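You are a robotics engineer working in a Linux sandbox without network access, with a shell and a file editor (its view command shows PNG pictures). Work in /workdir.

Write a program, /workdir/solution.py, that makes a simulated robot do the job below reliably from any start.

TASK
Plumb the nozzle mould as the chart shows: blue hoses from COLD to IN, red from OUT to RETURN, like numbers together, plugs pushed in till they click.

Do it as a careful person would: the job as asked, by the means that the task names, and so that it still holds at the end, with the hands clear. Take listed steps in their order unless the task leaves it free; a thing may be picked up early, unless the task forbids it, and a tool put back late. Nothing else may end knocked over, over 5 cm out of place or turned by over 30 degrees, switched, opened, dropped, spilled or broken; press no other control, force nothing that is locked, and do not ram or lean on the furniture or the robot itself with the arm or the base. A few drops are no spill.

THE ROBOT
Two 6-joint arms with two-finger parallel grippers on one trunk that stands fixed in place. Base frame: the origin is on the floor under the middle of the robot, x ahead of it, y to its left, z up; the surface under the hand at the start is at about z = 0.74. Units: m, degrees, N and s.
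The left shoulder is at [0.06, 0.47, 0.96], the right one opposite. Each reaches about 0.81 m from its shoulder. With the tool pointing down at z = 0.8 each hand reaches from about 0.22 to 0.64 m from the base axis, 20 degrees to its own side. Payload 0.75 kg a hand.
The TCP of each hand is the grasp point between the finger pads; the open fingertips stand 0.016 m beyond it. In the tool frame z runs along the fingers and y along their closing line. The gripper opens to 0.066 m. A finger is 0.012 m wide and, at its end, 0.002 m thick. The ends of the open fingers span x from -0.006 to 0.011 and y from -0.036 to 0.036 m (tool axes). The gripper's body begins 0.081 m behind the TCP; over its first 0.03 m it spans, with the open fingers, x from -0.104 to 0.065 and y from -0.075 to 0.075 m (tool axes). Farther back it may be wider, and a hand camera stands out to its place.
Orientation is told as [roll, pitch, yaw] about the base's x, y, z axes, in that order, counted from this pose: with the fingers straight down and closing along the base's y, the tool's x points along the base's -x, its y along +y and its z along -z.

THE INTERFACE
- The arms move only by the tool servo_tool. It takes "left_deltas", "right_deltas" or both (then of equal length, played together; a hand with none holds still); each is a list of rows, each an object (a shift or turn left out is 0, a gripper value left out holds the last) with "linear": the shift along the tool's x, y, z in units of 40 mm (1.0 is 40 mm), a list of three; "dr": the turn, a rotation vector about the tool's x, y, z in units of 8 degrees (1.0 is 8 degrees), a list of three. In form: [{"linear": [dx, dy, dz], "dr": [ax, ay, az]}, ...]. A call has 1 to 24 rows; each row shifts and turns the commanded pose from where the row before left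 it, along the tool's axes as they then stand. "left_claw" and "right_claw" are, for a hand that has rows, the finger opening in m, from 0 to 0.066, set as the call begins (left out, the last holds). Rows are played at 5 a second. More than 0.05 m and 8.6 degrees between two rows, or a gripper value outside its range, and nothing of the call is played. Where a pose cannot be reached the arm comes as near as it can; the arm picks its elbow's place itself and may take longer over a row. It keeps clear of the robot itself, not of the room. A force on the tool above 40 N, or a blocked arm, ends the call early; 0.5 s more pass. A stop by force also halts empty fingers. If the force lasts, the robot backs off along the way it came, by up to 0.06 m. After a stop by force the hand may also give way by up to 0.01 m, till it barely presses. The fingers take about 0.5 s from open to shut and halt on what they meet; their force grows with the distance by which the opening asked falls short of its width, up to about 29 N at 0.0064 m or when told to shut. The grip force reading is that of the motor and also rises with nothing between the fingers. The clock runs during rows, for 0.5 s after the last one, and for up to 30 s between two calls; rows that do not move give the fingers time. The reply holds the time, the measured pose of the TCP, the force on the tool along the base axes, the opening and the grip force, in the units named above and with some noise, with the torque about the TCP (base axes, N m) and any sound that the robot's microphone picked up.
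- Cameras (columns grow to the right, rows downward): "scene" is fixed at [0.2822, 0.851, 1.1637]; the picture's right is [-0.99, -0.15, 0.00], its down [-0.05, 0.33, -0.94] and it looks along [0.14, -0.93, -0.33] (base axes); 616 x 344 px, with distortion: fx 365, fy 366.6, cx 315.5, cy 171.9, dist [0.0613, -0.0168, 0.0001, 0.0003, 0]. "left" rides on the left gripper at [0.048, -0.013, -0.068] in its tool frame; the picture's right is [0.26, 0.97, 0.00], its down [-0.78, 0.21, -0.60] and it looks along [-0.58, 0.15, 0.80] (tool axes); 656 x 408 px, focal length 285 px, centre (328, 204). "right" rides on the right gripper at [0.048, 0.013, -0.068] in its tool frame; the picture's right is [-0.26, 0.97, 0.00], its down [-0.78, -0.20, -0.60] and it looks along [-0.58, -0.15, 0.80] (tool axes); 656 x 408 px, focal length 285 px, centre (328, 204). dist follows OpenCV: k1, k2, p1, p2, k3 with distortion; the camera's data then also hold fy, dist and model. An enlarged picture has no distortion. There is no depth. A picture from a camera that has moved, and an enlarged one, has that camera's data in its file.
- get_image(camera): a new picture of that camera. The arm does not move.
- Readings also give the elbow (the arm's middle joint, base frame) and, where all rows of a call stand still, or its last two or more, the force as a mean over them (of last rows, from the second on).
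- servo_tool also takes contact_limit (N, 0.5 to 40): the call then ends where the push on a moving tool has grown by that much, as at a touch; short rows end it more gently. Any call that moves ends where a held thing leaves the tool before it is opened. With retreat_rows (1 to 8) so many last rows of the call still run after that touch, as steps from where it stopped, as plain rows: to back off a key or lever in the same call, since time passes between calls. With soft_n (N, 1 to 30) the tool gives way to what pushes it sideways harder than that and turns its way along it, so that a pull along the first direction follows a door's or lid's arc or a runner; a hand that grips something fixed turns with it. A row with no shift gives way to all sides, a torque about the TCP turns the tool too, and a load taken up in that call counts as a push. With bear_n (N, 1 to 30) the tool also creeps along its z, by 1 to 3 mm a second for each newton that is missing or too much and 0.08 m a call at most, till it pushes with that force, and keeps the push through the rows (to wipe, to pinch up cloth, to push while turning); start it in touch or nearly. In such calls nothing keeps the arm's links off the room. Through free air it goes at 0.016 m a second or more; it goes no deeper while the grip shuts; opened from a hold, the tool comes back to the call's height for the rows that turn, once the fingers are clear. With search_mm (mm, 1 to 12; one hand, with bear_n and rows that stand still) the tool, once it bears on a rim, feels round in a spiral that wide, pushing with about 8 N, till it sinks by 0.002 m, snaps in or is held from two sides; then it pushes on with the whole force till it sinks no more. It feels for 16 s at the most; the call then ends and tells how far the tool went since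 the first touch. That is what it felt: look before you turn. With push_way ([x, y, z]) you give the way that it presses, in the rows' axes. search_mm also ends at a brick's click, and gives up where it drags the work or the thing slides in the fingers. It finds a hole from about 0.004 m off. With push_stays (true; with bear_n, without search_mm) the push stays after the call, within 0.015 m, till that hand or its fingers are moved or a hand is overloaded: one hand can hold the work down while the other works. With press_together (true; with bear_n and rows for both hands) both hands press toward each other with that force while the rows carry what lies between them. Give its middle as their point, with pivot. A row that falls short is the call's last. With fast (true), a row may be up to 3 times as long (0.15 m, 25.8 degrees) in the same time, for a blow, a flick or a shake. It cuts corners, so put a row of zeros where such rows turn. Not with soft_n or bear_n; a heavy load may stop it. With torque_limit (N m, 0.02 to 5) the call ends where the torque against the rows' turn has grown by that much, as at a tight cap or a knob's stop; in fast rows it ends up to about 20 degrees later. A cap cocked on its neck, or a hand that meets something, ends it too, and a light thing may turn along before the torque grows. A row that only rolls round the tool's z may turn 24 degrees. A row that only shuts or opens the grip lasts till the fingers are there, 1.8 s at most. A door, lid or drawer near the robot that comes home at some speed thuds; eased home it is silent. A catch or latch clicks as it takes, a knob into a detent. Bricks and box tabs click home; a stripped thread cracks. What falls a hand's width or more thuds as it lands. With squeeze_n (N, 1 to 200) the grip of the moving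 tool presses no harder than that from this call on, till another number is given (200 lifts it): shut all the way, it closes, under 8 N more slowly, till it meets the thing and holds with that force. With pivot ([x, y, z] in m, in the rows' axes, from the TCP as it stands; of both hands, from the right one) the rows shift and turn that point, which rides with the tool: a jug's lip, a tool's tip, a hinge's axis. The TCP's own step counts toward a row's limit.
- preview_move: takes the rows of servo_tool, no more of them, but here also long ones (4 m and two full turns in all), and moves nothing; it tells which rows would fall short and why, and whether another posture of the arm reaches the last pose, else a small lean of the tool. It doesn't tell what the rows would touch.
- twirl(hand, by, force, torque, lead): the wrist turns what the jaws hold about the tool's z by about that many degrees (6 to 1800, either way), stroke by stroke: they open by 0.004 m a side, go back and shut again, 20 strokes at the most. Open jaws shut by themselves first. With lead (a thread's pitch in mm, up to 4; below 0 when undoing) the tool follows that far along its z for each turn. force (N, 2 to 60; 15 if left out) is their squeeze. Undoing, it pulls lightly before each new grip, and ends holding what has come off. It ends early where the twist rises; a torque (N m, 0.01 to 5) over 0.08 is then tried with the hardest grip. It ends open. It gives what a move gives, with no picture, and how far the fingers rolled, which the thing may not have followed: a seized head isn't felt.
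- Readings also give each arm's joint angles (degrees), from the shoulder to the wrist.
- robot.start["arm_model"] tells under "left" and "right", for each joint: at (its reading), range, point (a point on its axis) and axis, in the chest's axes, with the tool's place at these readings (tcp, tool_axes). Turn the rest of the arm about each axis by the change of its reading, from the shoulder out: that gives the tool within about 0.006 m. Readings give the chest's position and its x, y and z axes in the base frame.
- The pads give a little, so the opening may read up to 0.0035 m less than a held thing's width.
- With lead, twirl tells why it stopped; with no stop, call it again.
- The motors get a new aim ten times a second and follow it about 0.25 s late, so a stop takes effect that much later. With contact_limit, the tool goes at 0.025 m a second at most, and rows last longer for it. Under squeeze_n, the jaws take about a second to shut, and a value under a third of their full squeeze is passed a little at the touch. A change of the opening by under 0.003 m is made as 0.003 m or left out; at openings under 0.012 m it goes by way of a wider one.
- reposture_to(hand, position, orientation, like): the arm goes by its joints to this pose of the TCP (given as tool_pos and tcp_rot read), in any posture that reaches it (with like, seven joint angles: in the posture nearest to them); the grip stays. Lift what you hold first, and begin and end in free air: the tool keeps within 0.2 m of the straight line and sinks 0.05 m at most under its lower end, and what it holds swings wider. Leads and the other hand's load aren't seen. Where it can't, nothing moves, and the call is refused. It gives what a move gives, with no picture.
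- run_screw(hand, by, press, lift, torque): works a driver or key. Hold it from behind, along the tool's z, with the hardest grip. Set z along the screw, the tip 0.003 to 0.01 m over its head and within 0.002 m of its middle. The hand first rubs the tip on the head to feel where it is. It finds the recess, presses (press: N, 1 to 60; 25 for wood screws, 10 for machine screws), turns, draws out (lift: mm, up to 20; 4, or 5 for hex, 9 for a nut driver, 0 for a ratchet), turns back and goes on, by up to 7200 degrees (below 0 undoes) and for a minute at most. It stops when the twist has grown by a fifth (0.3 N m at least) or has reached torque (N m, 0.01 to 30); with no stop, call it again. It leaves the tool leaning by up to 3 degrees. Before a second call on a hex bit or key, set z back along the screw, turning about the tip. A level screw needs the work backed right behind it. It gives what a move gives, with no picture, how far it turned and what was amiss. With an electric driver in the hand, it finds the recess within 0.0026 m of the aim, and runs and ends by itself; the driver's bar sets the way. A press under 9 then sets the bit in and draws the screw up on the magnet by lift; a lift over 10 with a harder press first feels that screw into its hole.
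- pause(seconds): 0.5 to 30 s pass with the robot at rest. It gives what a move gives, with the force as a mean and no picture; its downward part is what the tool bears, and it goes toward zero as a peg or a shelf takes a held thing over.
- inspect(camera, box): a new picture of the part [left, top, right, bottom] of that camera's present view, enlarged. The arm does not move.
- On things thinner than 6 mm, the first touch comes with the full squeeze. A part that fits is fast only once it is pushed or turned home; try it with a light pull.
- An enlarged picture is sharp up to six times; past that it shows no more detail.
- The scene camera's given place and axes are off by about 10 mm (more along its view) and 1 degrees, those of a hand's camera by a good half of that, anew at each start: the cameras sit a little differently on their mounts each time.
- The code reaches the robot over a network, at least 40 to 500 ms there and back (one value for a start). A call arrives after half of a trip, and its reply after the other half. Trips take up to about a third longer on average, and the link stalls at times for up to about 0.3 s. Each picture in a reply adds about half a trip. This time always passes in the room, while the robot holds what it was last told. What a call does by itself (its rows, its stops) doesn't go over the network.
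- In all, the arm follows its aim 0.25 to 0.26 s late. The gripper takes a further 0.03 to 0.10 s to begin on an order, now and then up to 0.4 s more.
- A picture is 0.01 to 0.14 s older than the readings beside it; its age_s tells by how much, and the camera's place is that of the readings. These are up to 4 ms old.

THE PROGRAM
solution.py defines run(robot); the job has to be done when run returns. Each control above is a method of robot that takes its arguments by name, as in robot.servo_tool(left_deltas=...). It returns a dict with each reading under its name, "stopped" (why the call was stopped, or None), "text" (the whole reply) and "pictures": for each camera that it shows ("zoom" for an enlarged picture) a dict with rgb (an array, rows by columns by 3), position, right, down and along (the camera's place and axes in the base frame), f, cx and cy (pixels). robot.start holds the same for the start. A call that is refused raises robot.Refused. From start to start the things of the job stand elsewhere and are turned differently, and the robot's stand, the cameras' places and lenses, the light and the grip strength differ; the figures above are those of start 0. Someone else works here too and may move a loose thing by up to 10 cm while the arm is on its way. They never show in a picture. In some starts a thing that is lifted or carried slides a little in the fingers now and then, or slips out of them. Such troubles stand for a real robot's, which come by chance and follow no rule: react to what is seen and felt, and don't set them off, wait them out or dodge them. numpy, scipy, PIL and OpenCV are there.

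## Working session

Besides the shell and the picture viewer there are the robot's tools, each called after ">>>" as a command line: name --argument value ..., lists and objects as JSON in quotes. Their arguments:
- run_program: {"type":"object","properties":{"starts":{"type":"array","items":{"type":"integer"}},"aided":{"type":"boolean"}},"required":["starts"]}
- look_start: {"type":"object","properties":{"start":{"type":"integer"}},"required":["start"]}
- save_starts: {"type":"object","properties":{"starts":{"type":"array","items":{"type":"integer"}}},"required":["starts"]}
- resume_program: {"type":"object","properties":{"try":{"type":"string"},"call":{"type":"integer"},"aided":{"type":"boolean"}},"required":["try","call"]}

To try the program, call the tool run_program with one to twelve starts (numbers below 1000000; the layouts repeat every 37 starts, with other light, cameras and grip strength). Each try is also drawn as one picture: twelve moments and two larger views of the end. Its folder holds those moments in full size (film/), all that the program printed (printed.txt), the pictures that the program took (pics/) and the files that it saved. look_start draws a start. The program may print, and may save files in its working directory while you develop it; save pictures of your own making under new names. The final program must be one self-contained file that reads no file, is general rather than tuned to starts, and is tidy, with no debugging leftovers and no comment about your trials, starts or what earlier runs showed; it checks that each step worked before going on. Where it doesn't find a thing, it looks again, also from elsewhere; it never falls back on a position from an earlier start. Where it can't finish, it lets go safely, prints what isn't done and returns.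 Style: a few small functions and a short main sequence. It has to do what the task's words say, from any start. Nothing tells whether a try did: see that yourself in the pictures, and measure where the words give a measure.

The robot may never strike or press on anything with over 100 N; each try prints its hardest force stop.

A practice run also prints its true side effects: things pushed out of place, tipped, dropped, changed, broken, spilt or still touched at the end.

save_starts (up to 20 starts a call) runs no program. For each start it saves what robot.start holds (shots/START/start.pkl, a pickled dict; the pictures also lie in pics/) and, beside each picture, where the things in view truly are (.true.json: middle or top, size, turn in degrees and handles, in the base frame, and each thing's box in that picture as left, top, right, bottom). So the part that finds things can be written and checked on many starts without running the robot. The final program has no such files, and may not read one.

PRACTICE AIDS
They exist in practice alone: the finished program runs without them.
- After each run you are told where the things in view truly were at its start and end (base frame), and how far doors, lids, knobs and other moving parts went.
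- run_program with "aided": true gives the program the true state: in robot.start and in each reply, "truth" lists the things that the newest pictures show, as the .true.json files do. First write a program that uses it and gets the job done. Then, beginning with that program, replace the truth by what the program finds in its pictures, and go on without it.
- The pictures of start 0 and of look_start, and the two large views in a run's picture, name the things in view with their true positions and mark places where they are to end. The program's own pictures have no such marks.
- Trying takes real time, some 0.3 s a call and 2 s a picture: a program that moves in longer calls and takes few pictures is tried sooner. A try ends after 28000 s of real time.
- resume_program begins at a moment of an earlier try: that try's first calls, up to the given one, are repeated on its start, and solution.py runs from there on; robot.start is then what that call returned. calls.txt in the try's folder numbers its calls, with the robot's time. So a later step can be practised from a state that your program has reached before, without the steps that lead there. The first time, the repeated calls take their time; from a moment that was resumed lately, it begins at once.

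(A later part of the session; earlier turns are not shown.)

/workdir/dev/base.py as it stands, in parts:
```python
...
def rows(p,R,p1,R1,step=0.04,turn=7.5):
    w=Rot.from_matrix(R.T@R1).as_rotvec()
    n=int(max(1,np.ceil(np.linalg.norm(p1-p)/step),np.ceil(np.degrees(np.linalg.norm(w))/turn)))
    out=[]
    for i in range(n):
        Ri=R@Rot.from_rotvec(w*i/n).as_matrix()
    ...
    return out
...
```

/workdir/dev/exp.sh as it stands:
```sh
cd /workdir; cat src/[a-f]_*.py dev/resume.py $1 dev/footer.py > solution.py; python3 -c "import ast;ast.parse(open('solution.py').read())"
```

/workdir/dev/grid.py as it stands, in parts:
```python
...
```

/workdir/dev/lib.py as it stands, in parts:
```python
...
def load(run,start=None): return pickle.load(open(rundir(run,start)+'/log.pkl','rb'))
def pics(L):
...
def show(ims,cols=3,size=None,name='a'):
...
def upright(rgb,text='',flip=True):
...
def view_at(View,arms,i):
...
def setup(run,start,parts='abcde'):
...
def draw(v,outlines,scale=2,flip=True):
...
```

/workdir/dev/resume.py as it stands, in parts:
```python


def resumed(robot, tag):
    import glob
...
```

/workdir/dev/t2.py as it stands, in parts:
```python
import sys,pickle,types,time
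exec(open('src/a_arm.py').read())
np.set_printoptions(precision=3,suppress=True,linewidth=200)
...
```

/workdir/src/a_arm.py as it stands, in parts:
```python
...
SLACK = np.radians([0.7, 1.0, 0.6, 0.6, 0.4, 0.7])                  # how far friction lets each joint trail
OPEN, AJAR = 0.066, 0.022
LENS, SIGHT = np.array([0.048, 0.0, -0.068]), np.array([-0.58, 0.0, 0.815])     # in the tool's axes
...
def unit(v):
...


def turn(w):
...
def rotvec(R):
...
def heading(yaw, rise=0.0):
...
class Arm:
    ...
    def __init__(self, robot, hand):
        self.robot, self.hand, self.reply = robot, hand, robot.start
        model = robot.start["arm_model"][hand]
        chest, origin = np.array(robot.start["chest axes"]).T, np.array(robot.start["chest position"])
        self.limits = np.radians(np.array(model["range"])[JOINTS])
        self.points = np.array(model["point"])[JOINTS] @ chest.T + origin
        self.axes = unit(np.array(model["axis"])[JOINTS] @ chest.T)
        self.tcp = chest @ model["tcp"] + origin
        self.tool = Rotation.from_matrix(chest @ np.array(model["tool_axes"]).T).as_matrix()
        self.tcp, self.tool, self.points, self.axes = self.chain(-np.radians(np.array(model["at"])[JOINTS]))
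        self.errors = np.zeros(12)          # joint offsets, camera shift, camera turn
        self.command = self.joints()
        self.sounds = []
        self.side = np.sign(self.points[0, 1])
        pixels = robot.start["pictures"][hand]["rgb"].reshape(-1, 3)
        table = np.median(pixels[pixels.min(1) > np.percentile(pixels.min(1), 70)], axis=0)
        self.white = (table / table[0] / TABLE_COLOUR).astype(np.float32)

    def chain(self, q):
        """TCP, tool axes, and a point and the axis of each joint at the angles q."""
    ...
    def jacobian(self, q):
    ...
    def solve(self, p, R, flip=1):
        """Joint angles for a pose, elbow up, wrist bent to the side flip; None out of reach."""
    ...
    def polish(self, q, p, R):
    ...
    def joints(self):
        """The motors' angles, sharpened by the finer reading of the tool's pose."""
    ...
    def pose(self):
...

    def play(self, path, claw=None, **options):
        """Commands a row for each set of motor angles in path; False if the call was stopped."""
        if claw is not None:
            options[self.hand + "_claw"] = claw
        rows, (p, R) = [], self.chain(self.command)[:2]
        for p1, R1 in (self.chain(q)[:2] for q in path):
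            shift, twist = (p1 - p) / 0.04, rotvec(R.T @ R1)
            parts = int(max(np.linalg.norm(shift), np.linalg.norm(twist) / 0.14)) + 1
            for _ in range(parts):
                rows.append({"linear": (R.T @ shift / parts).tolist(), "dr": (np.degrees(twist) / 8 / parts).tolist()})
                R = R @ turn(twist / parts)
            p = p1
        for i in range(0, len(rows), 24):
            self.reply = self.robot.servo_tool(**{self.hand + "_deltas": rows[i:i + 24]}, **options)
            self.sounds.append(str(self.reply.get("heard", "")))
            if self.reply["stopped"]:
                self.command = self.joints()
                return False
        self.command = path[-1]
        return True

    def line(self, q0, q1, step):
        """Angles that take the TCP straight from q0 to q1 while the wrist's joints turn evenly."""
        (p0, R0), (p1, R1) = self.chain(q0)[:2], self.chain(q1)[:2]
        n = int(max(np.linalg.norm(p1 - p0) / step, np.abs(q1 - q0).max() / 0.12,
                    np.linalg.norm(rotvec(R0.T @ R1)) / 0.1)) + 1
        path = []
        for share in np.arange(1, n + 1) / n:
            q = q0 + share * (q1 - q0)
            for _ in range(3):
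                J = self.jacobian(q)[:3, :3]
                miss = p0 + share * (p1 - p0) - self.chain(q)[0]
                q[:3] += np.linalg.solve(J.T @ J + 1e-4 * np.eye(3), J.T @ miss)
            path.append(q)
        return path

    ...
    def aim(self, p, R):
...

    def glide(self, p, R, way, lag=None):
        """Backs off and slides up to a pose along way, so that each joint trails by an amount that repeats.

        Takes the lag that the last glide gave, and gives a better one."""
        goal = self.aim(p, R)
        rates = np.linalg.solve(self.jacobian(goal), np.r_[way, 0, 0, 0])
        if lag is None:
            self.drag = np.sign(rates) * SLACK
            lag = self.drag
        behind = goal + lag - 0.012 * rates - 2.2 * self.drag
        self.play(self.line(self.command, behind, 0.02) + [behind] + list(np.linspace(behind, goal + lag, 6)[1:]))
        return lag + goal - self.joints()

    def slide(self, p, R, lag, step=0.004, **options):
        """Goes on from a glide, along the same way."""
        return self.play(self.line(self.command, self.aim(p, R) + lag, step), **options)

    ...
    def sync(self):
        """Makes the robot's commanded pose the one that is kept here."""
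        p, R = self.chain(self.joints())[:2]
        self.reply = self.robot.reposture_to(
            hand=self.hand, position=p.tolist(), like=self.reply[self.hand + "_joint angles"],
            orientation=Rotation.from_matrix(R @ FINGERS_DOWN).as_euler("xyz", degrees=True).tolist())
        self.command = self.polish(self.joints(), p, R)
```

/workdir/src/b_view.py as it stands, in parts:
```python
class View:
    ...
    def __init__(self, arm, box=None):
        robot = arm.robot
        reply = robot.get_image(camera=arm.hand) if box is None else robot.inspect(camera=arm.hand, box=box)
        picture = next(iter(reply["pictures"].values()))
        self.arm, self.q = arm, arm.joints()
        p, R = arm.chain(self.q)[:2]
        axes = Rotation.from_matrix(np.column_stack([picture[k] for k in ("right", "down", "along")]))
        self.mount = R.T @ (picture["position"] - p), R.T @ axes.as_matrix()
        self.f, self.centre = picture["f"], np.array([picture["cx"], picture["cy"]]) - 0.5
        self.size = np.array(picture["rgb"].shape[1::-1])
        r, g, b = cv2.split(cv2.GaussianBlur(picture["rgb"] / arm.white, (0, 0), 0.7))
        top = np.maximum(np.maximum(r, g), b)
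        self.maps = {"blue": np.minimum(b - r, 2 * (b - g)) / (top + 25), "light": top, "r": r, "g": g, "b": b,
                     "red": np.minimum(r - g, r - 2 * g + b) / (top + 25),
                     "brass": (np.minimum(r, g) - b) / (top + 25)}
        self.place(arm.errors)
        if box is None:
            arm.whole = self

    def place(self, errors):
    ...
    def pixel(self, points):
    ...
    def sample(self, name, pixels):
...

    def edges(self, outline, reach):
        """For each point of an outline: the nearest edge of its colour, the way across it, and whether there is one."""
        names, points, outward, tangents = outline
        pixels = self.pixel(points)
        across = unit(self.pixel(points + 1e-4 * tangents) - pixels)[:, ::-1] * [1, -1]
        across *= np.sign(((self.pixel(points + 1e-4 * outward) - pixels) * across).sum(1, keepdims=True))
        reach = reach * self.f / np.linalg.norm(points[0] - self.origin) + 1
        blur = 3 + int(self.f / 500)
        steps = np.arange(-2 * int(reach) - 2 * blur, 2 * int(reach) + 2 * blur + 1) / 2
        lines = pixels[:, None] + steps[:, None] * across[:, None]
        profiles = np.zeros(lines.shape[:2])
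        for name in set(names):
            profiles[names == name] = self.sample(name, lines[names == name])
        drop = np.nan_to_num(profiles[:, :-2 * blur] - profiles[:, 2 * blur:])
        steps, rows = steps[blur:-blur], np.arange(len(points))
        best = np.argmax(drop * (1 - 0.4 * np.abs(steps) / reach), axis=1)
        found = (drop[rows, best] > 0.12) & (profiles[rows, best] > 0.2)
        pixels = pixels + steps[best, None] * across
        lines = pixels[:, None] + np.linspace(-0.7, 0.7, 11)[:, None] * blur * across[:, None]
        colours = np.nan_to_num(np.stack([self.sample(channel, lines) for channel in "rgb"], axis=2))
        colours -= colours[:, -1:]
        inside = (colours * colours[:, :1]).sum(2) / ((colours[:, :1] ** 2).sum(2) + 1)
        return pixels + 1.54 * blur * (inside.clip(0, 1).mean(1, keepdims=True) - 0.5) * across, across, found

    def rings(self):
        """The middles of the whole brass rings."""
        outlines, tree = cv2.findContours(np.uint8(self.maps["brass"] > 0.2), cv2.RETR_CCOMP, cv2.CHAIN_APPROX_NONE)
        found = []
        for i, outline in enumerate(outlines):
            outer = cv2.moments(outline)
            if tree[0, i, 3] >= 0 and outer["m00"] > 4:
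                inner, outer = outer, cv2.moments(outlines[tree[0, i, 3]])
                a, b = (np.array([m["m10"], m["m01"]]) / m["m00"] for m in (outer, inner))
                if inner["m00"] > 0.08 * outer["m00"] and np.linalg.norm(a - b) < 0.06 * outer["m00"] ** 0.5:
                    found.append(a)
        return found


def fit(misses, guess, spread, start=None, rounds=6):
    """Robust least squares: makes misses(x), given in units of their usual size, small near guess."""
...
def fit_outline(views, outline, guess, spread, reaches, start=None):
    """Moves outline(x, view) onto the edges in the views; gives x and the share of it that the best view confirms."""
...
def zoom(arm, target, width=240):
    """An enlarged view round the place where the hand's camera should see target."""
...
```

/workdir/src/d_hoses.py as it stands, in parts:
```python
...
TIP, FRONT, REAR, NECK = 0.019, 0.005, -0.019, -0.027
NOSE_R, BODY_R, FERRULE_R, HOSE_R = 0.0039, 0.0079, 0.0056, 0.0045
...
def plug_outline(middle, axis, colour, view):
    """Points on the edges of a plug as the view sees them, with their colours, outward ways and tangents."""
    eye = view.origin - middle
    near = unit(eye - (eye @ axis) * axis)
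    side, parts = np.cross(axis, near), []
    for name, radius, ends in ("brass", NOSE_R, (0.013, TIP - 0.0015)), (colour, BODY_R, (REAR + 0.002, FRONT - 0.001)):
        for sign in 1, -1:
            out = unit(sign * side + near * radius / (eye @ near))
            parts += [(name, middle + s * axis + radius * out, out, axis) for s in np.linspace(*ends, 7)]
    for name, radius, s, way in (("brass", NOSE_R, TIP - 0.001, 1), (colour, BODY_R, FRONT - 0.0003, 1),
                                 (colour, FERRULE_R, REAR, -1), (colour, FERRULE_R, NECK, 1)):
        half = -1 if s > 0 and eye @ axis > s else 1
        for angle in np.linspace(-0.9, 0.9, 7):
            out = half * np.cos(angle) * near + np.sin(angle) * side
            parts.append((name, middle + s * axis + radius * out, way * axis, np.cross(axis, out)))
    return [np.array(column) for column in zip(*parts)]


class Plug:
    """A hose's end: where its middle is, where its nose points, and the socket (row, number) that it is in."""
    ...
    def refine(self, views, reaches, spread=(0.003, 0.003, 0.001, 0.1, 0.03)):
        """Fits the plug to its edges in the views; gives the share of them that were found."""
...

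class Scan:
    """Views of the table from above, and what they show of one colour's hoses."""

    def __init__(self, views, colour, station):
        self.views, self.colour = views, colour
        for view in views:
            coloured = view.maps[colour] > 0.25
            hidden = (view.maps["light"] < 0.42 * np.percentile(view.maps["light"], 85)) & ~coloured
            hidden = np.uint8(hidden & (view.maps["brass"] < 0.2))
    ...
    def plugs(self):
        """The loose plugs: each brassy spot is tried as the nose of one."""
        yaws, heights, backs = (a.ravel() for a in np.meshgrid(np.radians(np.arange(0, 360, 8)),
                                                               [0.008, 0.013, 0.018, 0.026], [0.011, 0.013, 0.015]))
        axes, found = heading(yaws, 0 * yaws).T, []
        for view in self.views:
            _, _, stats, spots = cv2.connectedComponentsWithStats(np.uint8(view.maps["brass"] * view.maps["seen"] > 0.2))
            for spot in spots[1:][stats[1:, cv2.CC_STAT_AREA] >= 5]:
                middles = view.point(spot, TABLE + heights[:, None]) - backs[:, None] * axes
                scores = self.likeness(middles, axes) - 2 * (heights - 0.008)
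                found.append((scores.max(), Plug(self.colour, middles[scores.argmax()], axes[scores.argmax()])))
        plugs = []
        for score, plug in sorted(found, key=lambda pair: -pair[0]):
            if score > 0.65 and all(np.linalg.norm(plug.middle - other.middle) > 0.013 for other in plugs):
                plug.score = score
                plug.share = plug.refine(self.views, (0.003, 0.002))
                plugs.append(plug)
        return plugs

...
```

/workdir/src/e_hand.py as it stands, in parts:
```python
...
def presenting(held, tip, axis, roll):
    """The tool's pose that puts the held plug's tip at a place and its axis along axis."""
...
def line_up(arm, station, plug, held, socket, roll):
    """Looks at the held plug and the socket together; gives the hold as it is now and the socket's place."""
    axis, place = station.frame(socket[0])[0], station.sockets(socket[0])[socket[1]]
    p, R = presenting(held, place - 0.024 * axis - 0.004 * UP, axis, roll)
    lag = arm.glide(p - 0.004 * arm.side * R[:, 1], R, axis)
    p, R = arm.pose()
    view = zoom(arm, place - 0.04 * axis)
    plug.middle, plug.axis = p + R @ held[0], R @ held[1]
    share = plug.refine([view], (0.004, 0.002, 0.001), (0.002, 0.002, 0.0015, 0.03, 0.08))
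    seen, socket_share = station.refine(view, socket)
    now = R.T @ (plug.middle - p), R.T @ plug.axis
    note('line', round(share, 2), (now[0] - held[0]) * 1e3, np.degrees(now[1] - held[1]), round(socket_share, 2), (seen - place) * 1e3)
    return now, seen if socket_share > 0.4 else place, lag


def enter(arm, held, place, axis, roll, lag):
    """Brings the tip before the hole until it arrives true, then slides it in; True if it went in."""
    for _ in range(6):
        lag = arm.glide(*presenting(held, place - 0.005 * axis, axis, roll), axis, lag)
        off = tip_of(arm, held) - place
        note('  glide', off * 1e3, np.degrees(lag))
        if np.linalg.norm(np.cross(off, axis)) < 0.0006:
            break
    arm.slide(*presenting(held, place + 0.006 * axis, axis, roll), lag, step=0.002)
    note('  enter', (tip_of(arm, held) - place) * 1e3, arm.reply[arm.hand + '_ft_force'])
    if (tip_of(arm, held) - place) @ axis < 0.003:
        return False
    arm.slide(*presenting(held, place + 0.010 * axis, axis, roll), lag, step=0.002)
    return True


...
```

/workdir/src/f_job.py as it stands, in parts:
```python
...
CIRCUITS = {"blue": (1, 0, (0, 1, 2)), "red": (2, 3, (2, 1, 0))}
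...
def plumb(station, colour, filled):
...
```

```bash
cd /workdir; python3 - <<'EOF'
s=open('src/a_arm.py').read()
old=s[s.index("    def play(self"):s.index("    def line(self")]
new='''    def assume(self, q):
        """Takes these angles as the command that the next rows start from."""
        self.command, self.order = q, self.chain(q)[:2]

    def play(self, path, claw=None, **options):
        """Commands a row for each set of motor angles in path; False if the call was stopped."""
        if claw is not None:
            options[self.hand + "_claw"] = claw
        rows, (p, R) = [], self.order
        for p1, R1 in (self.chain(q)[:2] for q in path):
            parts = int(max(np.linalg.norm(p1 - p) / 0.04, np.linalg.norm(rotvec(R.T @ R1)) / 0.14)) + 1
            for left in range(parts, 0, -1):
                # The robot rounds each row to 0.1 mm and 0.01 degrees; the next row makes up for it.
                shift, twist = (R.T @ (p1 - p) / left).round(4), np.degrees(rotvec(R.T @ R1) / left).round(2)
                rows.append({"linear": (shift / 0.04).tolist(), "dr": (twist / 8).tolist()})
                p, R = p + R @ shift, R @ turn(np.radians(twist))
        for i in range(0, len(rows), 24):
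            self.reply = self.robot.servo_tool(**{self.hand + "_deltas": rows[i:i + 24]}, **options)
            self.sounds.append(str(self.reply.get("heard", "")))
            if self.reply["stopped"]:
                self.assume(self.joints())
                return False
        self.command, self.order = path[-1], (p, R)
        return True

'''
s=s.replace(old,new)
s=s.replace("        self.command = self.joints()\n        self.sounds","        self.assume(self.joints())\n        self.sounds")
s=s.replace("self.command = self.polish(self.joints(), p, R)","self.assume(self.polish(self.joints(), p, R))")
old=s[s.index("    def glide(self"):s.index("    def slide(self")]
new='''    def glide(self, p, R, way, lag=None):
        """Backs off and eases up to a pose along way, so that each joint trails by an amount that repeats.

        Leads the command by lag, and gives the lag that it met."""
        goal = self.aim(p, R)
        rates = np.linalg.solve(self.jacobian(goal), np.r_[way, 0, 0, 0])
        if lag is None:
            self.drag, lag = np.sign(rates) * SLACK, SAG
        back = 0.012 * rates + 2.2 * self.drag
        self.play(self.line(self.command, goal + lag - back, 0.02)
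                  + [goal + lag - share ** 2 * back for share in np.linspace(1, 0, 11)])
        return self.command - self.joints()

'''
s=s.replace(old,new)
s=s.replace("OPEN, AJAR =","SAG = np.radians([0.0, -0.3, -0.7, 0.0, 0.2, 0.0])                  # the usual lag when reaching forward or down\nOPEN, AJAR =")
open('src/a_arm.py','w').write(s)
s=open('src/e_hand.py').read()
s=s.replace("""    for _ in range(6):
        lag = arm.glide(*presenting(held, place - 0.005 * axis, axis, roll), axis, lag)
""","""    for _ in range(6):
        lag = lag + 0.7 * (arm.glide(*presenting(held, place - 0.005 * axis, axis, roll), axis, lag) - lag)
""").replace("< 0.0006:","< 0.0007:")
s=s.replace("view = zoom(arm, place - 0.04 * axis)","view = zoom(arm, p + R @ (held[0] + 0.01 * held[1]))")
open('src/e_hand.py','w').write(s)
EOF
cat > dev/exp8.py <<'EOF'
def run(robot):
    arms, station = resumed(robot, '016_start0')
    filled = set()
    for colour in CIRCUITS:
        plumb(station, colour, filled)
    print(filled)
EOF
sh dev/exp.sh dev/exp8.py
```

```text
(no output)
```

>>> resume_program --try "016_start0" --call 59

```text
start 0: the program ran to its end; ended at 364 s after 103 calls; force stops 1, the hardest at 40 N; side effects: ch blue b is still touched; picture: runs/019_start0/film.png
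truly, at the start (base frame, m): blue hose middle [0.428, 0.173, 0.748]; blue hose plug middle [0.467, 0.358, 0.748], turned -41.0 degrees; blue hose plug middle [0.512, 0.002, 0.748], turned -129.0 degrees; blue hose middle [0.341, 0.155, 0.745]; blue hose plug middle [0.404, 0.332, 0.748], turned -48.0 degrees; blue hose plug middle [0.41, -0.019, 0.748], turned -130.0 degrees; blue hose middle [0.436, 0.157, 0.745]; blue hose plug middle [0.509, 0.33, 0.748], turned -50.0 degrees; blue hose plug middle [0.496, -0.019, 0.748], turned -131.0 degrees; red hose middle [0.246, -0.261, 0.743]; red hose plug middle [0.296, -0.081, 0.748], turned -44.0 degrees; red hose plug middle [0.327, -0.43, 0.748], turned -126.0 degrees; red hose middle [0.441, -0.351, 0.745]; red hose plug middle [0.489, -0.17, 0.748], turned -43.0 degrees; red hose plug middle [0.525, -0.519, 0.748], turned -124.0 degrees; red hose middle [0.385, -0.277, 0.747]
truly, at the end (base frame, m): blue hose middle [0.432, 0.158, 0.748]; blue hose plug middle [0.456, 0.34, 0.748], turned -39.0 degrees; blue hose plug middle [0.543, 0.011, 0.748], turned -111.0 degrees; blue hose middle [0.384, 0.155, 0.754]; blue hose plug middle [0.4, 0.334, 0.748], turned -36.0 degrees; blue hose plug middle [0.506, 0.043, 0.802], turned -89.0 degrees; blue hose middle [0.436, 0.166, 0.755]; blue hose plug middle [0.503, 0.325, 0.748], turned -56.0 degrees; blue hose plug middle [0.538, 0.052, 0.789], turned -88.0 degrees; red hose middle [0.246, -0.261, 0.743]; red hose plug middle [0.296, -0.081, 0.748], turned -44.0 degrees; red hose plug middle [0.327, -0.43, 0.748], turned -126.0 degrees; red hose middle [0.441, -0.351, 0.745]; red hose plug middle [0.489, -0.17, 0.748], turned -43.0 degrees; red hose plug middle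 [0.525, -0.519, 0.748], turned -124.0 degrees; red hose middle [0.385, -0.277, 0.747]
Traceback (most recent call last):
  File "solution.py", line 868, in run
    try: _run(REC)
         ~~~~^^^^^
  File "solution.py", line 837, in run
    plumb(station, colour, filled)
    ~~~~~^^^^^^^^^^^^^^^^^^^^^^^^^
  File "solution.py", line 795, in plumb
    if held and carry(arm, station, held, socket, put_roll) and insert(arm, station, plug, held, socket, put_roll):
                                                                ~~~~~~^^^^^^^^^^^^^^^^^^^^^^^^^^^^^^^^^^^^^^^^^^^^
  File "solution.py", line 725, in insert
    if enter(arm, held, place, axis, roll, lag):
       ~~~~~^^^^^^^^^^^^^^^^^^^^^^^^^^^^^^^^^^^
  File "solution.py", line 686, in enter
    lag = lag + 0.7 * (arm.glide(*presenting(held, place - 0.005 * axis, axis, roll), axis, lag) - lag)
                       ~~~~~~~~~^^^^^^^^^^^^^^^^^^^^^^^^^^^^^^^^^^^^^^^^^^^^^^^^^^^^^^^^^^^^^^^^
  File "solution.py", line 188, in glide
    goal = self.aim(p, R)
  File "solution.py", line 182, in aim
    return self.solve(p, R) - self.errors[:6]
           ~~~~~~~~~~~~~~~~~^~~~~~~~~~~~~~~~~
TypeError: unsupported operand type(s) for -: 'NoneType' and 'float'

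calls 159 real 191 cpu 10
```

```bash
cd /workdir; tail -n +5 runs/019_start0/notes.txt; cd dev; python3 - <<'EOF'
from lib import *
L=load(19,0); ims=[upright(p['rgb'],i) for i,c,p in pics(L) if L[i][0]=='inspect']; show(ims[:12],3,(492,306))
EOF
```

```text
16 scan 6 [(30, [(0, 2), (1, 4), (3, 5)]), (60, [(0, 2), (1, 5), (3, 4)])]
17 MOVE [ 0.512 -0.004  0.747] (1, 0) 17 left 35 0 0
21 hover 0.9285714285714286 [0.1 0.7 0.8] [ 0.5 -0.   0.7] [ 0.8 -0.6 -0. ]
23   glide [ 0.3  1.2 -1.6] [-0.1 -0.5 -0.1 -0.1 -0.2  0.1]
25   glide [-0.5 -1.   2.3] [-0.2 -0.3 -0.3 -0.1 -0.1 -0. ]
27   glide [ 0.6  0.3 -1.2] [-0.1 -0.5 -0.2 -0.3 -0.   0.4]
29   down [-1.3  3.8 -1.4]
31   grip 0.0143 28.5
35 line 0.34 [ 1.7 -0.6 -2.9] [-1.5 -1.7 -2.3] 1.0 [-0.2 -0.2 -0.1]
37   glide [-5.2  0.8 -0.6] [-0.1 -0.3 -1.  -0.1  0.3  0.1]
39   glide [-5.6 -1.4  0.2] [-0.2 -0.4 -1.   0.2  0.3 -0.4]
41   glide [-4.7  0.6  0.6] [-0.2 -0.3 -1.1  0.1  0.5 -0.2]
43   glide [-4.6 -0.4 -0.9] [-0.1 -0.4 -0.9  0.   0.3 -0.1]
45   glide [-6.   1.1 -0.1] [-0.2 -0.3 -1.1  0.2  0.3 -0.2]
47   glide [-5.2 -1.4  0.8] [-0.3 -0.3 -1.   0.2  0.3 -0.2]
49   enter [-1.2 -2.4 -3.2] [-17.4, 16.2, 5.2]
52 line 0.32 [-1.8  0.4 -0.7] [-2.3  2.7 -4. ] 1.0 [-0.1  0.  -0.2]
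54   glide [-5.   0.7  0.3] [-0.2 -0.4 -0.8 -0.1  0.1 -0. ]
56   enter [ 1.2 -1.  -1.4] [-18.0, 16.8, 5.1]
59 line 0.61 [-2.   0.9  0.4] [-3.  -0.8 -6.9] 1.0 [-0.2 -0.  -0.2]
61   glide [-5.   1.4 -0.8] [-0.1 -0.3 -1.1 -0.   0.2 -0.1]
63   glide [-5.3 -0.2 -0.2] [-0.2 -0.3 -1.1  0.2  0.3 -0.3]
65   enter [ 2.3 -1.1 -0.9] [-18.2, 18.4, 3.1]
68 line 0.77 [-0.1 -1.1 -0.9] [-1. -0. -3.] 1.0 [-0.4 -0.3 -0.2]
70   glide [-5.6 -0.1  0. ] [-0.2 -0.2 -1.3  0.2  0.4 -0.2]
72   enter [ 2.4 -1.7 -1.2] [-17.9, 16.5, 2.9]
85 scan 5 [(82, [(0, 2), (1, 4)]), (101, [(0, 2), (1, 3)])]
86 MOVE [ 0.496 -0.024  0.746] (1, 0) 12 left 35 0 0
90 hover 0.9464285714285714 [ 0.  -0.2  1.2] [ 0.5 -0.   0.7] [ 0.7 -0.7 -0. ]
92   glide [-0.7 -0.5 -0.5] [ 0.1 -0.5  0.  -0.5 -0.2  0.6]
94   down [-0.8  1.2 -1. ]
96   grip 0.0146 29.4
100 line 0.38 [ 0.2 -0.1  0.3] [ 0. -1.  0.] 1.0 [-0.2 -0.2 -0. ]
102   glide [-5.2  0.4 -1.2] [-0.2 -0.4 -1.1  0.2  0.3 -0.4]
104   glide [-5.5  0.  -0.4] [-0.3 -0.5 -0.9  0.2  0.  -0.4]
106   enter [ 3.3 -0.5 -0.9] [-12.6, 13.0, 3.9]
109   push 20 [ 9.6 -0.7 -1.8] [-6.1, -11.5, 2.8]  None
111   push 25 [ 9.5  0.1 -1.1] [-7.6, 9.1, -0.3]  stopped in row 3 (left hand): the arm was blocked; the commanded pose is now the measured one
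124 scan 4 [(131, [(0, 2)]), (240, [])]
125 MOVE [ 0.41  -0.023  0.748] (1, 0) 17 left 25 0 0
129 hover 0.9107142857142857 [ 0.3 -0.2 -0.1] [ 0.4 -0.   0.7] [ 0.8 -0.6  0. ]
131   glide [ 0.7  1.8 -1.9] [ 0.2  0.4  0.2  0.6  0.2 -0.3]
133   glide [-1.  -0.1 -0.5] [ 0.2  0.3  0.3  0.1 -0.1 -0.1]
135   down [-0.9  1.4 -0.5]
137   grip 0.0146 29.1
141 line 0.43 [ 0.3 -0.  -0.1] [ 0.  -0.3  0.1] 0.61 [-0.  -0.2  0.1]
143   glide [-14.9 -13.5   3.1] [-1.2  0.6 -0.3 -0.1  0.4 -0.3]
145   glide [-16.2 -11.5   2. ] [-2.2  0.7 -0.2 -0.5  0.1 -0.1]
147   glide [-16.1 -11.2  -0.1] [-3.2  0.8 -0.3 -0.5  0.  -0.4]
149   glide [-15.9 -11.3  -0.6] [-4.1  0.8 -0.4 -0.8  0.1 -0.2]
151   glide [-15.8  -8.4  -0.1] [-4.9  1.  -0.7 -1.   0.  -0.4]
153   glide [-15.3  -8.6  -1.3] [-5.7  1.  -0.8 -1.2 -0.3 -0.4]
155   enter [-14.8 -10.3  -3.7] [-6.5, 8.2, 3.5]
158 line 0.88 [ 0.6  0.2 -5.9] [ -4.9   1.  -17.7] 0.5 [-0.  -0.2  0.1]
```

View /workdir/view/a.png

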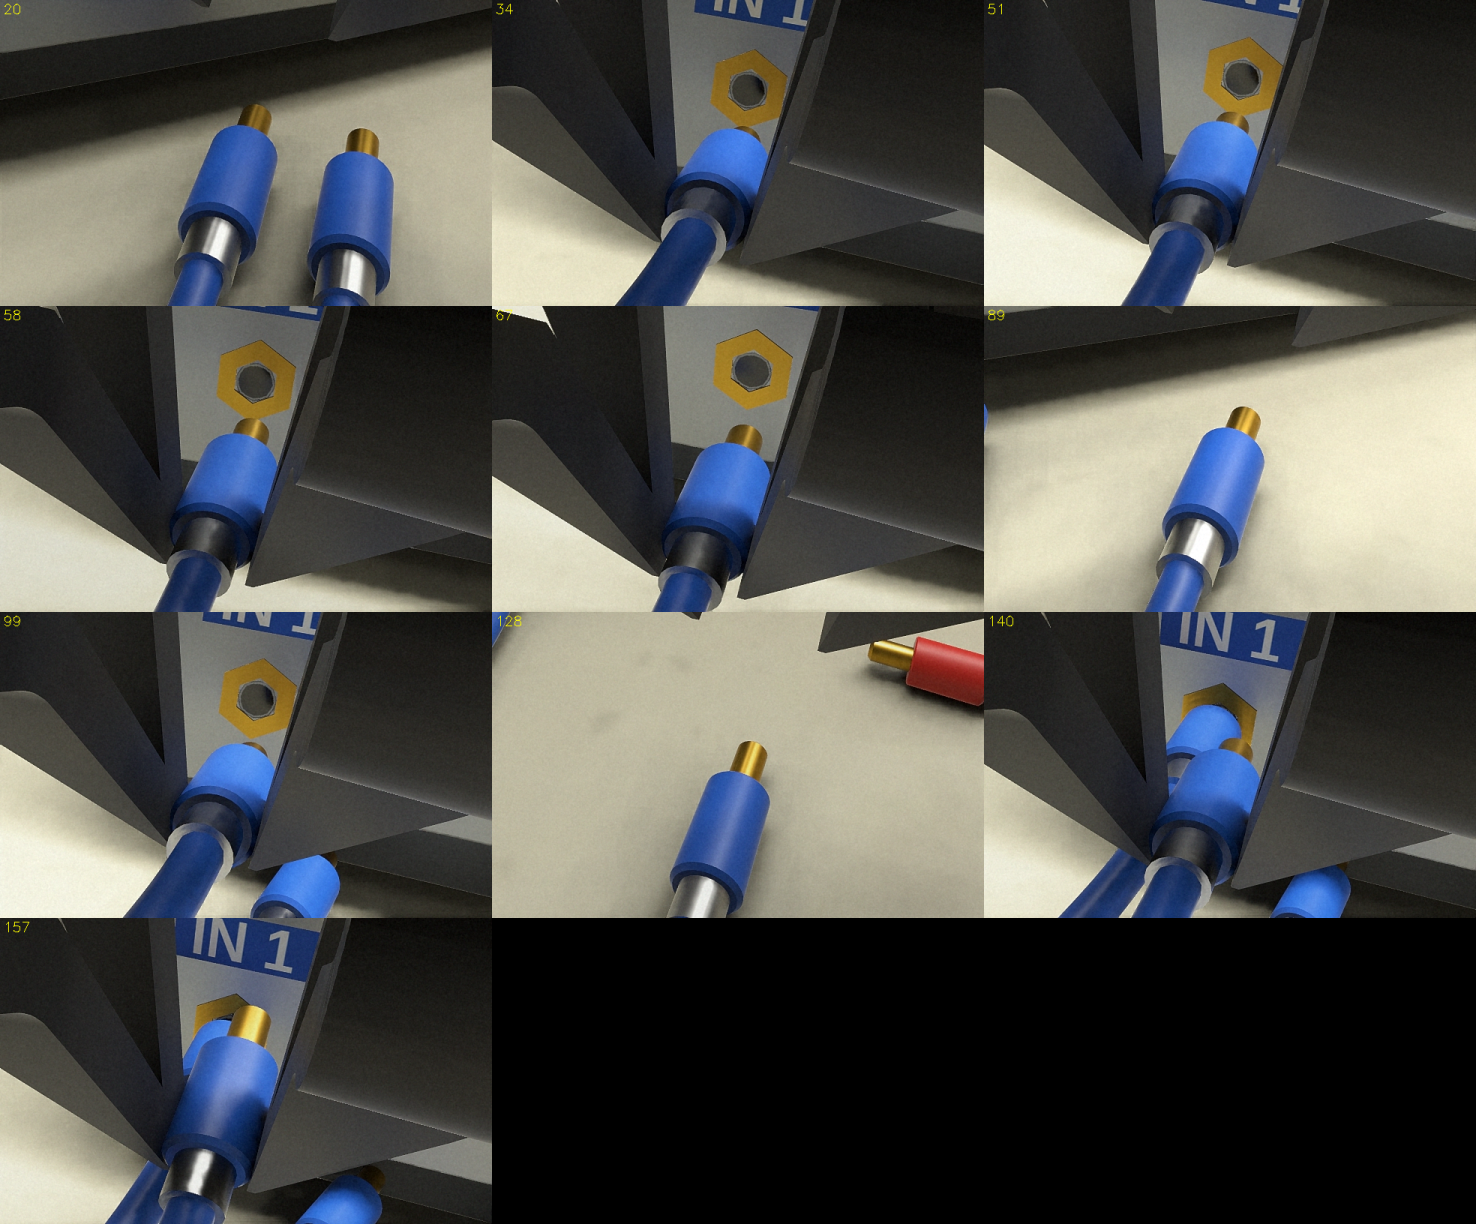

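```bash
cd /workdir/dev; cat > t9.py <<'EOF'
from lib import *
ns,L,arms,st=setup(19,0); globals().update(ns)
ims=[]
for h,g,i in ((20,30,34),(89,95,99),(128,136,140)):
    _,_,(share,d,mid,ax)=L[h+1]
    arms[0].reply=L[g][2]; p,R=arms[0].pose(); held=R.T@(mid-p),R.T@ax; print('held',held)
    held=held[0]*[1,0,1],unit(held[1]*[1,0,1])
    v=view_at(View,arms,i); p,R=arms[0].pose()
    P=Plug('blue',p+R@held[0],R@held[1]); o0=plug_outline(P.middle,P.axis,'blue',v); s=P.refine([v],(0.004, 0.002, 0.001), (0.002, 0.002, 0.0015, 0.03, 0.08))
    held=R.T@(P.middle-p),R.T@P.axis; print(s,held)
    o=plug_outline(P.middle,P.axis,'blue',v); e,a,ok=v.edges(o,0.001)
    im=draw(v,[(o[1],(0,255,0)),(o0[1],(0,255,255))],3,False)
    for q in e[ok]: cv2.circle(im,tuple(np.int32((q+.5)*3).tolist()),2,(0,0,255),-1)
    ims.append(im[::-1,::-1][380:1180,680:1260])
show(ims,3)
EOF
python3 t9.py
```

```text
held (array([-0.0112, -0.0016,  0.0193]), array([-0.8245, -0.0062,  0.5658]))
0.3392857142857143 (array([-0.0095, -0.0006,  0.0164]), array([-0.8501, -0.0292,  0.5258]))
held (array([-0.009 , -0.0004,  0.0188]), array([-0.8187, -0.0045,  0.5741]))
0.375 (array([-0.0088, -0.0001,  0.0191]), array([-0.8182, -0.0181,  0.5747]))
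held (array([-0.0099, -0.0003,  0.0154]), array([-0.9083,  0.0043,  0.4182]))
0.42857142857142855 (array([-0.0095, -0.    ,  0.0153]), array([-0.9079, -0.0047,  0.4192]))
```

View /workdir/view/a.png

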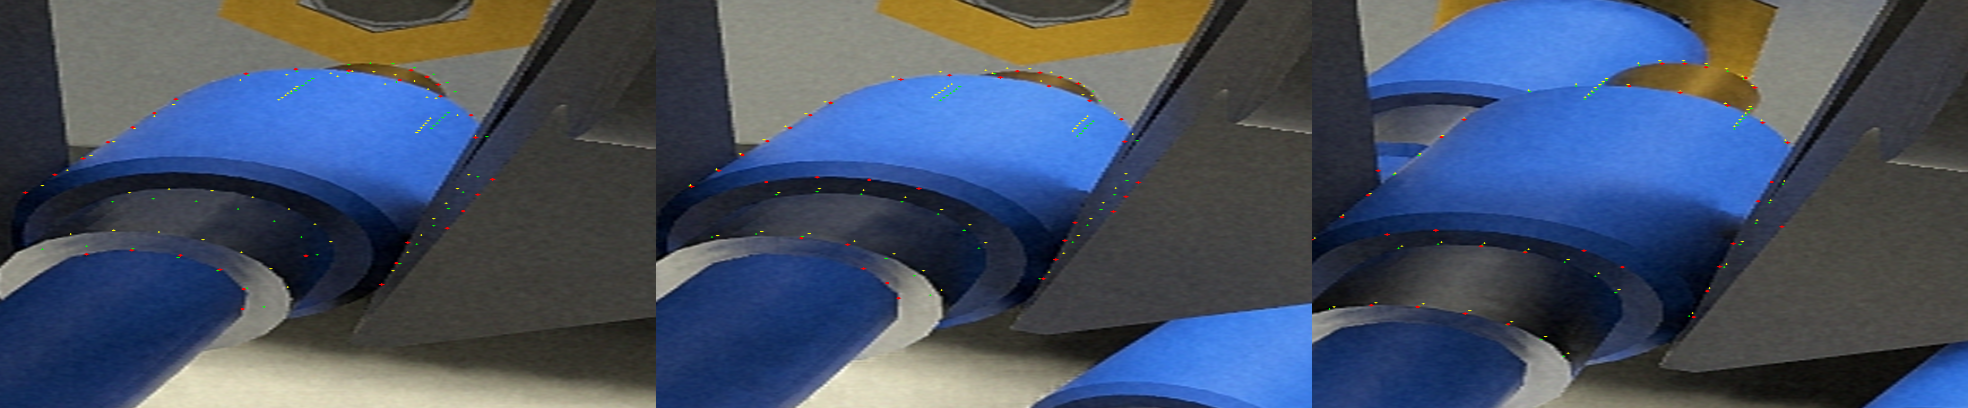

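```bash
cd /workdir; python3 - <<'EOF'
s=open('src/b_view.py').read()
old=s[s.index("    def edges(self"):s.index("    def rings(self)")]
new='''    def across(self, outline):
        """The pixels of an outline's points, and the way out across it at each."""
        _, points, outward, tangents = outline
        pixels = self.pixel(points)
        ways = unit(self.pixel(points + 1e-4 * tangents) - pixels)[:, ::-1] * [1, -1]
        return pixels, ways * np.sign(((self.pixel(points + 1e-4 * outward) - pixels) * ways).sum(1, keepdims=True))

    def drop(self, names, pixels, steps):
        """By how much each named map falls from a step before its pixels to a step beyond them."""
        drop = np.zeros(pixels.shape[:-1])
        for name in set(names):
            at, step = pixels[..., names == name, :], steps[names == name]
            drop[..., names == name] = self.sample(name, at - step) - self.sample(name, at + step)
        return np.nan_to_num(drop)

    def edges(self, outline, reach):
        """For each point of an outline: the nearest edge of its kind, the way across it, and whether there is one."""
        pixels, ways = self.across(outline)
        reach, blur = reach * self.f / np.linalg.norm(outline[1][0] - self.origin) + 1, 1.5 + self.f / 1200
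        steps = np.arange(-2 * int(reach), 2 * int(reach) + 1)[:, None] / 2
        drop = self.drop(outline[0], pixels + steps[..., None] * ways, blur * ways)
        best = np.argmax(drop * (1 - 0.4 * np.abs(steps) / reach), axis=0)
        pixels = pixels + steps[best] * ways
        lines = pixels + np.linspace(-1.4, 1.4, 11)[:, None, None] * blur * ways
        colours = np.nan_to_num(np.stack([self.sample(channel, lines) for channel in "rgb"], axis=2))
        colours -= colours[-1]
        inside = ((colours * colours[0]).sum(2) / ((colours[0] ** 2).sum(1) + 1)).clip(0, 1).mean(0)
        return pixels + 3 * blur * (inside[:, None] - 0.5) * ways, ways, drop[best, np.arange(len(best))] > 0.12

'''
s=s.replace(old,new).replace('''"light": top, "r": r, "g": g, "b": b,
''','''"light": top, "r": r, "g": g, "b": b, "shade": np.log(top + 25),
''')
open('src/b_view.py','w').write(s)
EOF
cd dev; cat > t10.py <<'EOF'
from lib import *
ns,L,arms,st=setup(17,0); globals().update(ns)
def outline(middle,axis,colour,view,d):
    r1,s1,r2,s2=d
    eye = view.origin - middle
    near = unit(eye - (eye @ axis) * axis)
    side, parts = np.cross(axis, near), []
    for name, radius, ends in ("brass", 0.0039, (0.012, 0.0165)), (colour, 0.0079, (-0.016, 0.003)):
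        for sign in 1, -1:
            c=radius/(eye@near); out = sign * side*np.sqrt(1-c*c) + near * c
            parts += [(name, middle + s * axis + radius * out, out, axis) for s in np.linspace(*ends, 7)]
    for name, radius, s, way in ((colour, 0.0079, 0.0047, 1),(colour, 0.0056, -0.019, -1), ('shade', r1, s1, -1),('shade',r2,s2,-1)):
        for angle in np.linspace(-1.1, 1.1, 7):
            out = np.cos(angle) * near + np.sin(angle) * side
            parts.append((name, middle + s * axis + radius * out, way * axis, np.cross(axis, out)))
    return [np.array(column) for column in zip(*parts)]
for col,idx,mid,yaw in (('blue',[8,10,16,18,20],[0.4099,-0.0228,0.748],-40.5),('red',[31,33],[0.2946,-0.0836,0.7474],45.5)):
    V=[view_at(View,arms,i) for i in idx]; base=[v.centre.copy() for v in V]
    d0=np.array([0.0079,-0.018,0.0069,-0.019])
    x=np.r_[mid,np.radians(yaw),0,d0,np.zeros(2*len(V))]; g=x.copy()
    sp=np.r_[0.004,0.004,0.002,0.1,0.03,[1e-6,0.001,0.001,1e-6],np.full(2*len(V),4.)]
    def setv(x):
        for k,v in enumerate(V): v.centre=base[k]+x[9+2*k:11+2*k]
    for reach in (0.0005,0.0004,0.0003,0.0003):
        setv(x); F=[v.edges(outline(x[:3],heading(*x[3:5]),col,v,x[5:9]),reach) for v in V]
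        def mis(x):
            setv(x); return [((v.pixel(outline(x[:3],heading(*x[3:5]),col,v,x[5:9])[1])-e)*a).sum(1)*ok for v,(e,a,ok) in zip(V,F)]
        x=fit(lambda x:np.concatenate(mis(x)),g,sp,x,3)
    print(col,x[:5],x[5:9]*1e3)
    for v,m,f in zip(V,mis(x),F): print(np.median(m.reshape(8,7),1).round(1),f[2].reshape(8,7).sum(1))
EOF
python3 t10.py
```

```text
blue [ 0.4096 -0.0226  0.7483 -0.7079  0.0002] [  7.9    -17.8284   7.0985 -19.    ]
[-0.1 -0.   0.3  0.5  0.2 -0.   0.1 -0. ] [7 7 7 7 7 7 7 7]
[ 0.1  0.   0.2  0.3  0.2  0.1 -0.  -0. ] [7 7 7 7 7 7 7 7]
[-0.2 -0.1  0.4  0.2  0.1 -0.3  0.7  0.2] [7 7 7 7 7 7 7 7]
[ 0.2 -0.1 -1.1 -0.3 -0.1 -0.1 -0.3  0.1] [7 7 7 7 7 6 7 7]
[-0.  -0.2  0.   0.2  0.1 -0.1 -0.   0. ] [7 7 7 7 7 7 7 7]
red [ 0.2944 -0.0838  0.7476  0.7955  0.0043] [  7.9    -17.8511   7.03   -19.    ]
[-0.1 -0.  -0.1 -1.6  0.1 -0.4  0.1  0.2] [7 7 7 7 7 7 7 6]
[ 0.3  0.   0.2  0.8 -0.   0.5 -0.2 -0.5] [7 7 7 7 7 7 7 7]
```

```bash
cd /workdir; python3 - <<'EOF'
s=open('src/b_view.py').read()
old=s[s.index("        self.maps = {"):s.index("        self.place(arm.errors)\n        if box")]
new='''        colours = {"blue": np.minimum(b - r, 2 * (b - g)), "red": np.minimum(r - g, r - 2 * g + b),
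                   "brass": np.minimum(r, g) - b}
        self.maps = {name: colour.clip(0) / (top + 25) for name, colour in colours.items()}
        self.maps.update(r=r, g=g, b=b, light=top, shade=np.log(top + 25))
'''
s=s.replace(old,new)
open('src/b_view.py','w').write(s)
s=open('src/d_hoses.py').read()
old=s[s.index('    for name, radius, s, way in (("brass", NOSE_R, TIP'):s.index("class Scan:")]
new='''    rims = [("brass", NOSE_R, TIP - 0.001, 1), (colour, BODY_R, FRONT - 0.0003, 1)]
    if view.f / np.linalg.norm(eye) > 3000:
        rims += [("shade", BODY_R, REAR + 0.0012, -1), ("shade", BODY_R - 0.0009, REAR, -1)]
    else:
        rims += [(colour, FERRULE_R, REAR, -1), (colour, FERRULE_R, NECK, 1)]
    for name, radius, s, way in rims:
        half = -1 if s > 0 and eye @ axis > s else 1
        for angle in np.linspace(-1.2, 1.2, 11):
            out = half * np.cos(angle) * near + np.sin(angle) * side
            parts.append((name, middle + s * axis + radius * out, way * axis, np.cross(axis, out)))
    return [np.array(column) for column in zip(*parts)]


class Plug:
    """A hose's end: where its middle is, where its nose points, and the socket (row, number) that it is in."""

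    def __init__(self, colour, middle, axis, socket=None):
        self.colour, self.middle, self.axis, self.socket = colour, middle, axis, socket

    def refine(self, views):
        """Fits the plug to its edges in views from afar; gives the share of them that were found."""
        guess = np.r_[self.middle, np.arctan2(self.axis[1], self.axis[0]), np.arcsin(self.axis[2])]
        x, share = fit_outline(views, lambda x, view: plug_outline(x[:3], heading(*x[3:]), self.colour, view),
                               guess, np.array([0.003, 0.003, 0.001, 0.1, 0.03]), (0.003, 0.002))
        self.middle, self.axis = x[:3], heading(*x[3:])
        return share

    def locate(self, view, spread, held=False):
        """Finds the plug in a close view; gives the share of its edges that were found.

        spread tells how far it may be off: along, across and up, in yaw and in pitch."""
        middle, axis, spread = self.middle, self.axis, np.array(spread)
        tool = view.arm.chain(view.q + view.arm.errors[:6])[1]
        side = unit(tool[:, 1] - (tool[:, 1] @ axis) * axis)
        frame = np.array([axis, side, np.cross(axis, side)])
        outline = plug_outline(middle, axis, self.colour, view)
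        shown = (outline[1] - middle) @ side * np.sign(view.mount[0][1]) < (0.006 if held else 1)
        names, points = outline[0][shown], outline[1][shown] - middle
        ways = view.across(outline)[1][shown] * view.f / np.linalg.norm(view.origin - middle)

        def moved(x):
            return middle + x[..., :3] @ frame, Rotation.from_rotvec(x[..., 3:] @ [frame[2], -side]).as_matrix()

        random, best, stride = np.random.default_rng(0), np.zeros((1, 5)), spread
        for blur in 0.0014, 0.0008, 0.0005, 0.0003:
            x = best[random.integers(len(best), size=5000)] + random.normal(size=(5000, 5)) * stride
            middles, turns = moved(x)
            drop = view.drop(names, view.pixel(middles[:, None] + points @ turns.transpose(0, 2, 1)), blur * ways)
            best = x[np.argsort(((x / spread) ** 2).sum(1) / 2 - np.clip(drop / 0.25, 0, 1).sum(1))[:60]]
            stride = np.minimum(spread / 2, blur * np.array([1, 0.5, 0.7, 25, 35]))

        def shape(x, view):
            at, turned = moved(x)
            return [column[shown] for column in plug_outline(at, turned @ axis, self.colour, view)]

        x, share = fit_outline([view], shape, np.zeros(5), spread, (0.0004, 0.0003), best[0])
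        self.middle, self.axis = moved(x)[0], moved(x)[1] @ axis
        return share


'''
s=s.replace(old,new).replace("plug.refine(self.views, (0.003, 0.002))","plug.refine(self.views)")
open('src/d_hoses.py','w').write(s)
EOF
cd dev; cat > t9.py <<'EOF'
from lib import *
ns,L,arms,st=setup(19,0); globals().update(ns)
ims=[]; rng=np.random.default_rng(1)
for h,g,I in ((20,30,(34,51,58,67)),(89,95,(99,)),(128,136,(140,157))):
    _,_,(share,d,mid,ax)=L[h+1]
    v=view_at(View,arms,h); out=[]
    for k in range(5):
        P=Plug('blue',mid+rng.normal(size=3)*[0.003,0.003,0.001],unit(ax+rng.normal(size=3)*[.08,.08,.01])); s=P.locate(v,(0.004,0.004,0.002,0.12,0.04)); out.append(np.r_[P.middle*1e3,P.axis*57])
    print('hover',s,np.mean(out,0).round(1),np.std(out,0).round(2))
    arms[0].reply=L[g][2]; p,R=arms[0].pose(); held=R.T@(P.middle-p),R.T@P.axis; print('held',held)
    held=held[0]*[1,0,1],unit(held[1]*[1,0,1])
    for i in I:
        v=view_at(View,arms,i); p,R=arms[0].pose(); out=[]
        for k in range(5):
            t=time.time()
            P=Plug('blue',p+R@(held[0]+rng.normal(size=3)*[.002,0,.002]),R@unit(held[1]+rng.normal(size=3)*[.06,0,.06])); s=P.locate(v,(0.003, 0.0007, 0.0025, 0.015, 0.12),True)
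            out.append(np.r_[R.T@(P.middle-p)*1e3,R.T@P.axis*57,R.T@(P.middle+TIP*P.axis-p)*1e3])
        held=R.T@(P.middle-p),R.T@P.axis; print(i,round(s,2),np.median(out,0).round(1),np.std(out,0).round(1),round(time.time()-t,2))
        o=plug_outline(P.middle,P.axis,'blue',v); e,a,ok=v.edges(o,0.0003)
        im=draw(v,[(o[1],(0,255,0))],2,False)
        for q in e[ok]: cv2.circle(im,tuple(np.int32((q+.5)*2).tolist()),1,(0,0,255),-1)
        ims.append(im[::-1,::-1][200:750,450:850])
show(ims,4,(400,550))
EOF
python3 t9.py
```

```text
hover 0.9722222222222222 [512.1  -2.8 747.6  44.  -36.2  -0.2] [0.04 0.02 0.04 0.   0.   0.02]
held (array([-0.0112, -0.0017,  0.0191]), array([-0.8226, -0.0045,  0.5686]))
34 0.6 [-11.1  -0.3  18.1 -47.6  -0.2  31.4 -26.9  -0.3  28.5] [0.3 0.1 0.4 0.1 0.  0.1 0.3 0.1 0.4] 0.22
51 0.65 [-11.5  -0.   16.3 -51.1   0.7  25.2 -28.6   0.2  24.7] [0.3 0.1 0.5 0.1 0.1 0.1 0.3 0.1 0.4] 0.41
58 0.75 [-12.3   0.4  14.7 -53.5   0.8  19.6 -30.1   0.7  21.2] [0.2 0.1 0.3 0.  0.  0.1 0.2 0.  0.3] 0.23
67 0.88 [-12.6  -0.7  14.1 -54.5   0.6  16.7 -30.8  -0.5  19.7] [0.2 0.1 0.3 0.  0.  0.1 0.2 0.  0.2] 0.24
hover 0.9722222222222222 [495.5 -24.  747.5  42.6 -37.9  -0.2] [0.18 0.11 0.19 0.01 0.02 0.09]
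held (array([-0.0089, -0.0005,  0.0186]), array([-0.8166, -0.0035,  0.5771]))
99 0.62 [ -8.   -0.3  17.9 -46.5  -0.2  32.9 -23.5  -0.4  28.9] [0.3 0.1 0.4 0.1 0.  0.1 0.3 0.1 0.4] 0.34
hover 1.0 [410.6 -23.1 747.8  43.3 -37.    0.1] [0.1  0.06 0.15 0.01 0.01 0.08]
held (array([-0.01  , -0.0002,  0.0162]), array([-0.9094,  0.0036,  0.4158]))
140 0.58 [ -9.4  -0.2  15.2 -51.7  -0.3  24.1 -26.6  -0.3  23.2] [0.2 0.  0.3 0.  0.  0.1 0.2 0.  0.3] 0.36
157 0.7 [ -9.1   0.2   9.6 -56.6   0.7   6.3 -28.    0.4  11.7] [0.2 0.  0.2 0.  0.  0.1 0.2 0.  0.2] 0.23
```

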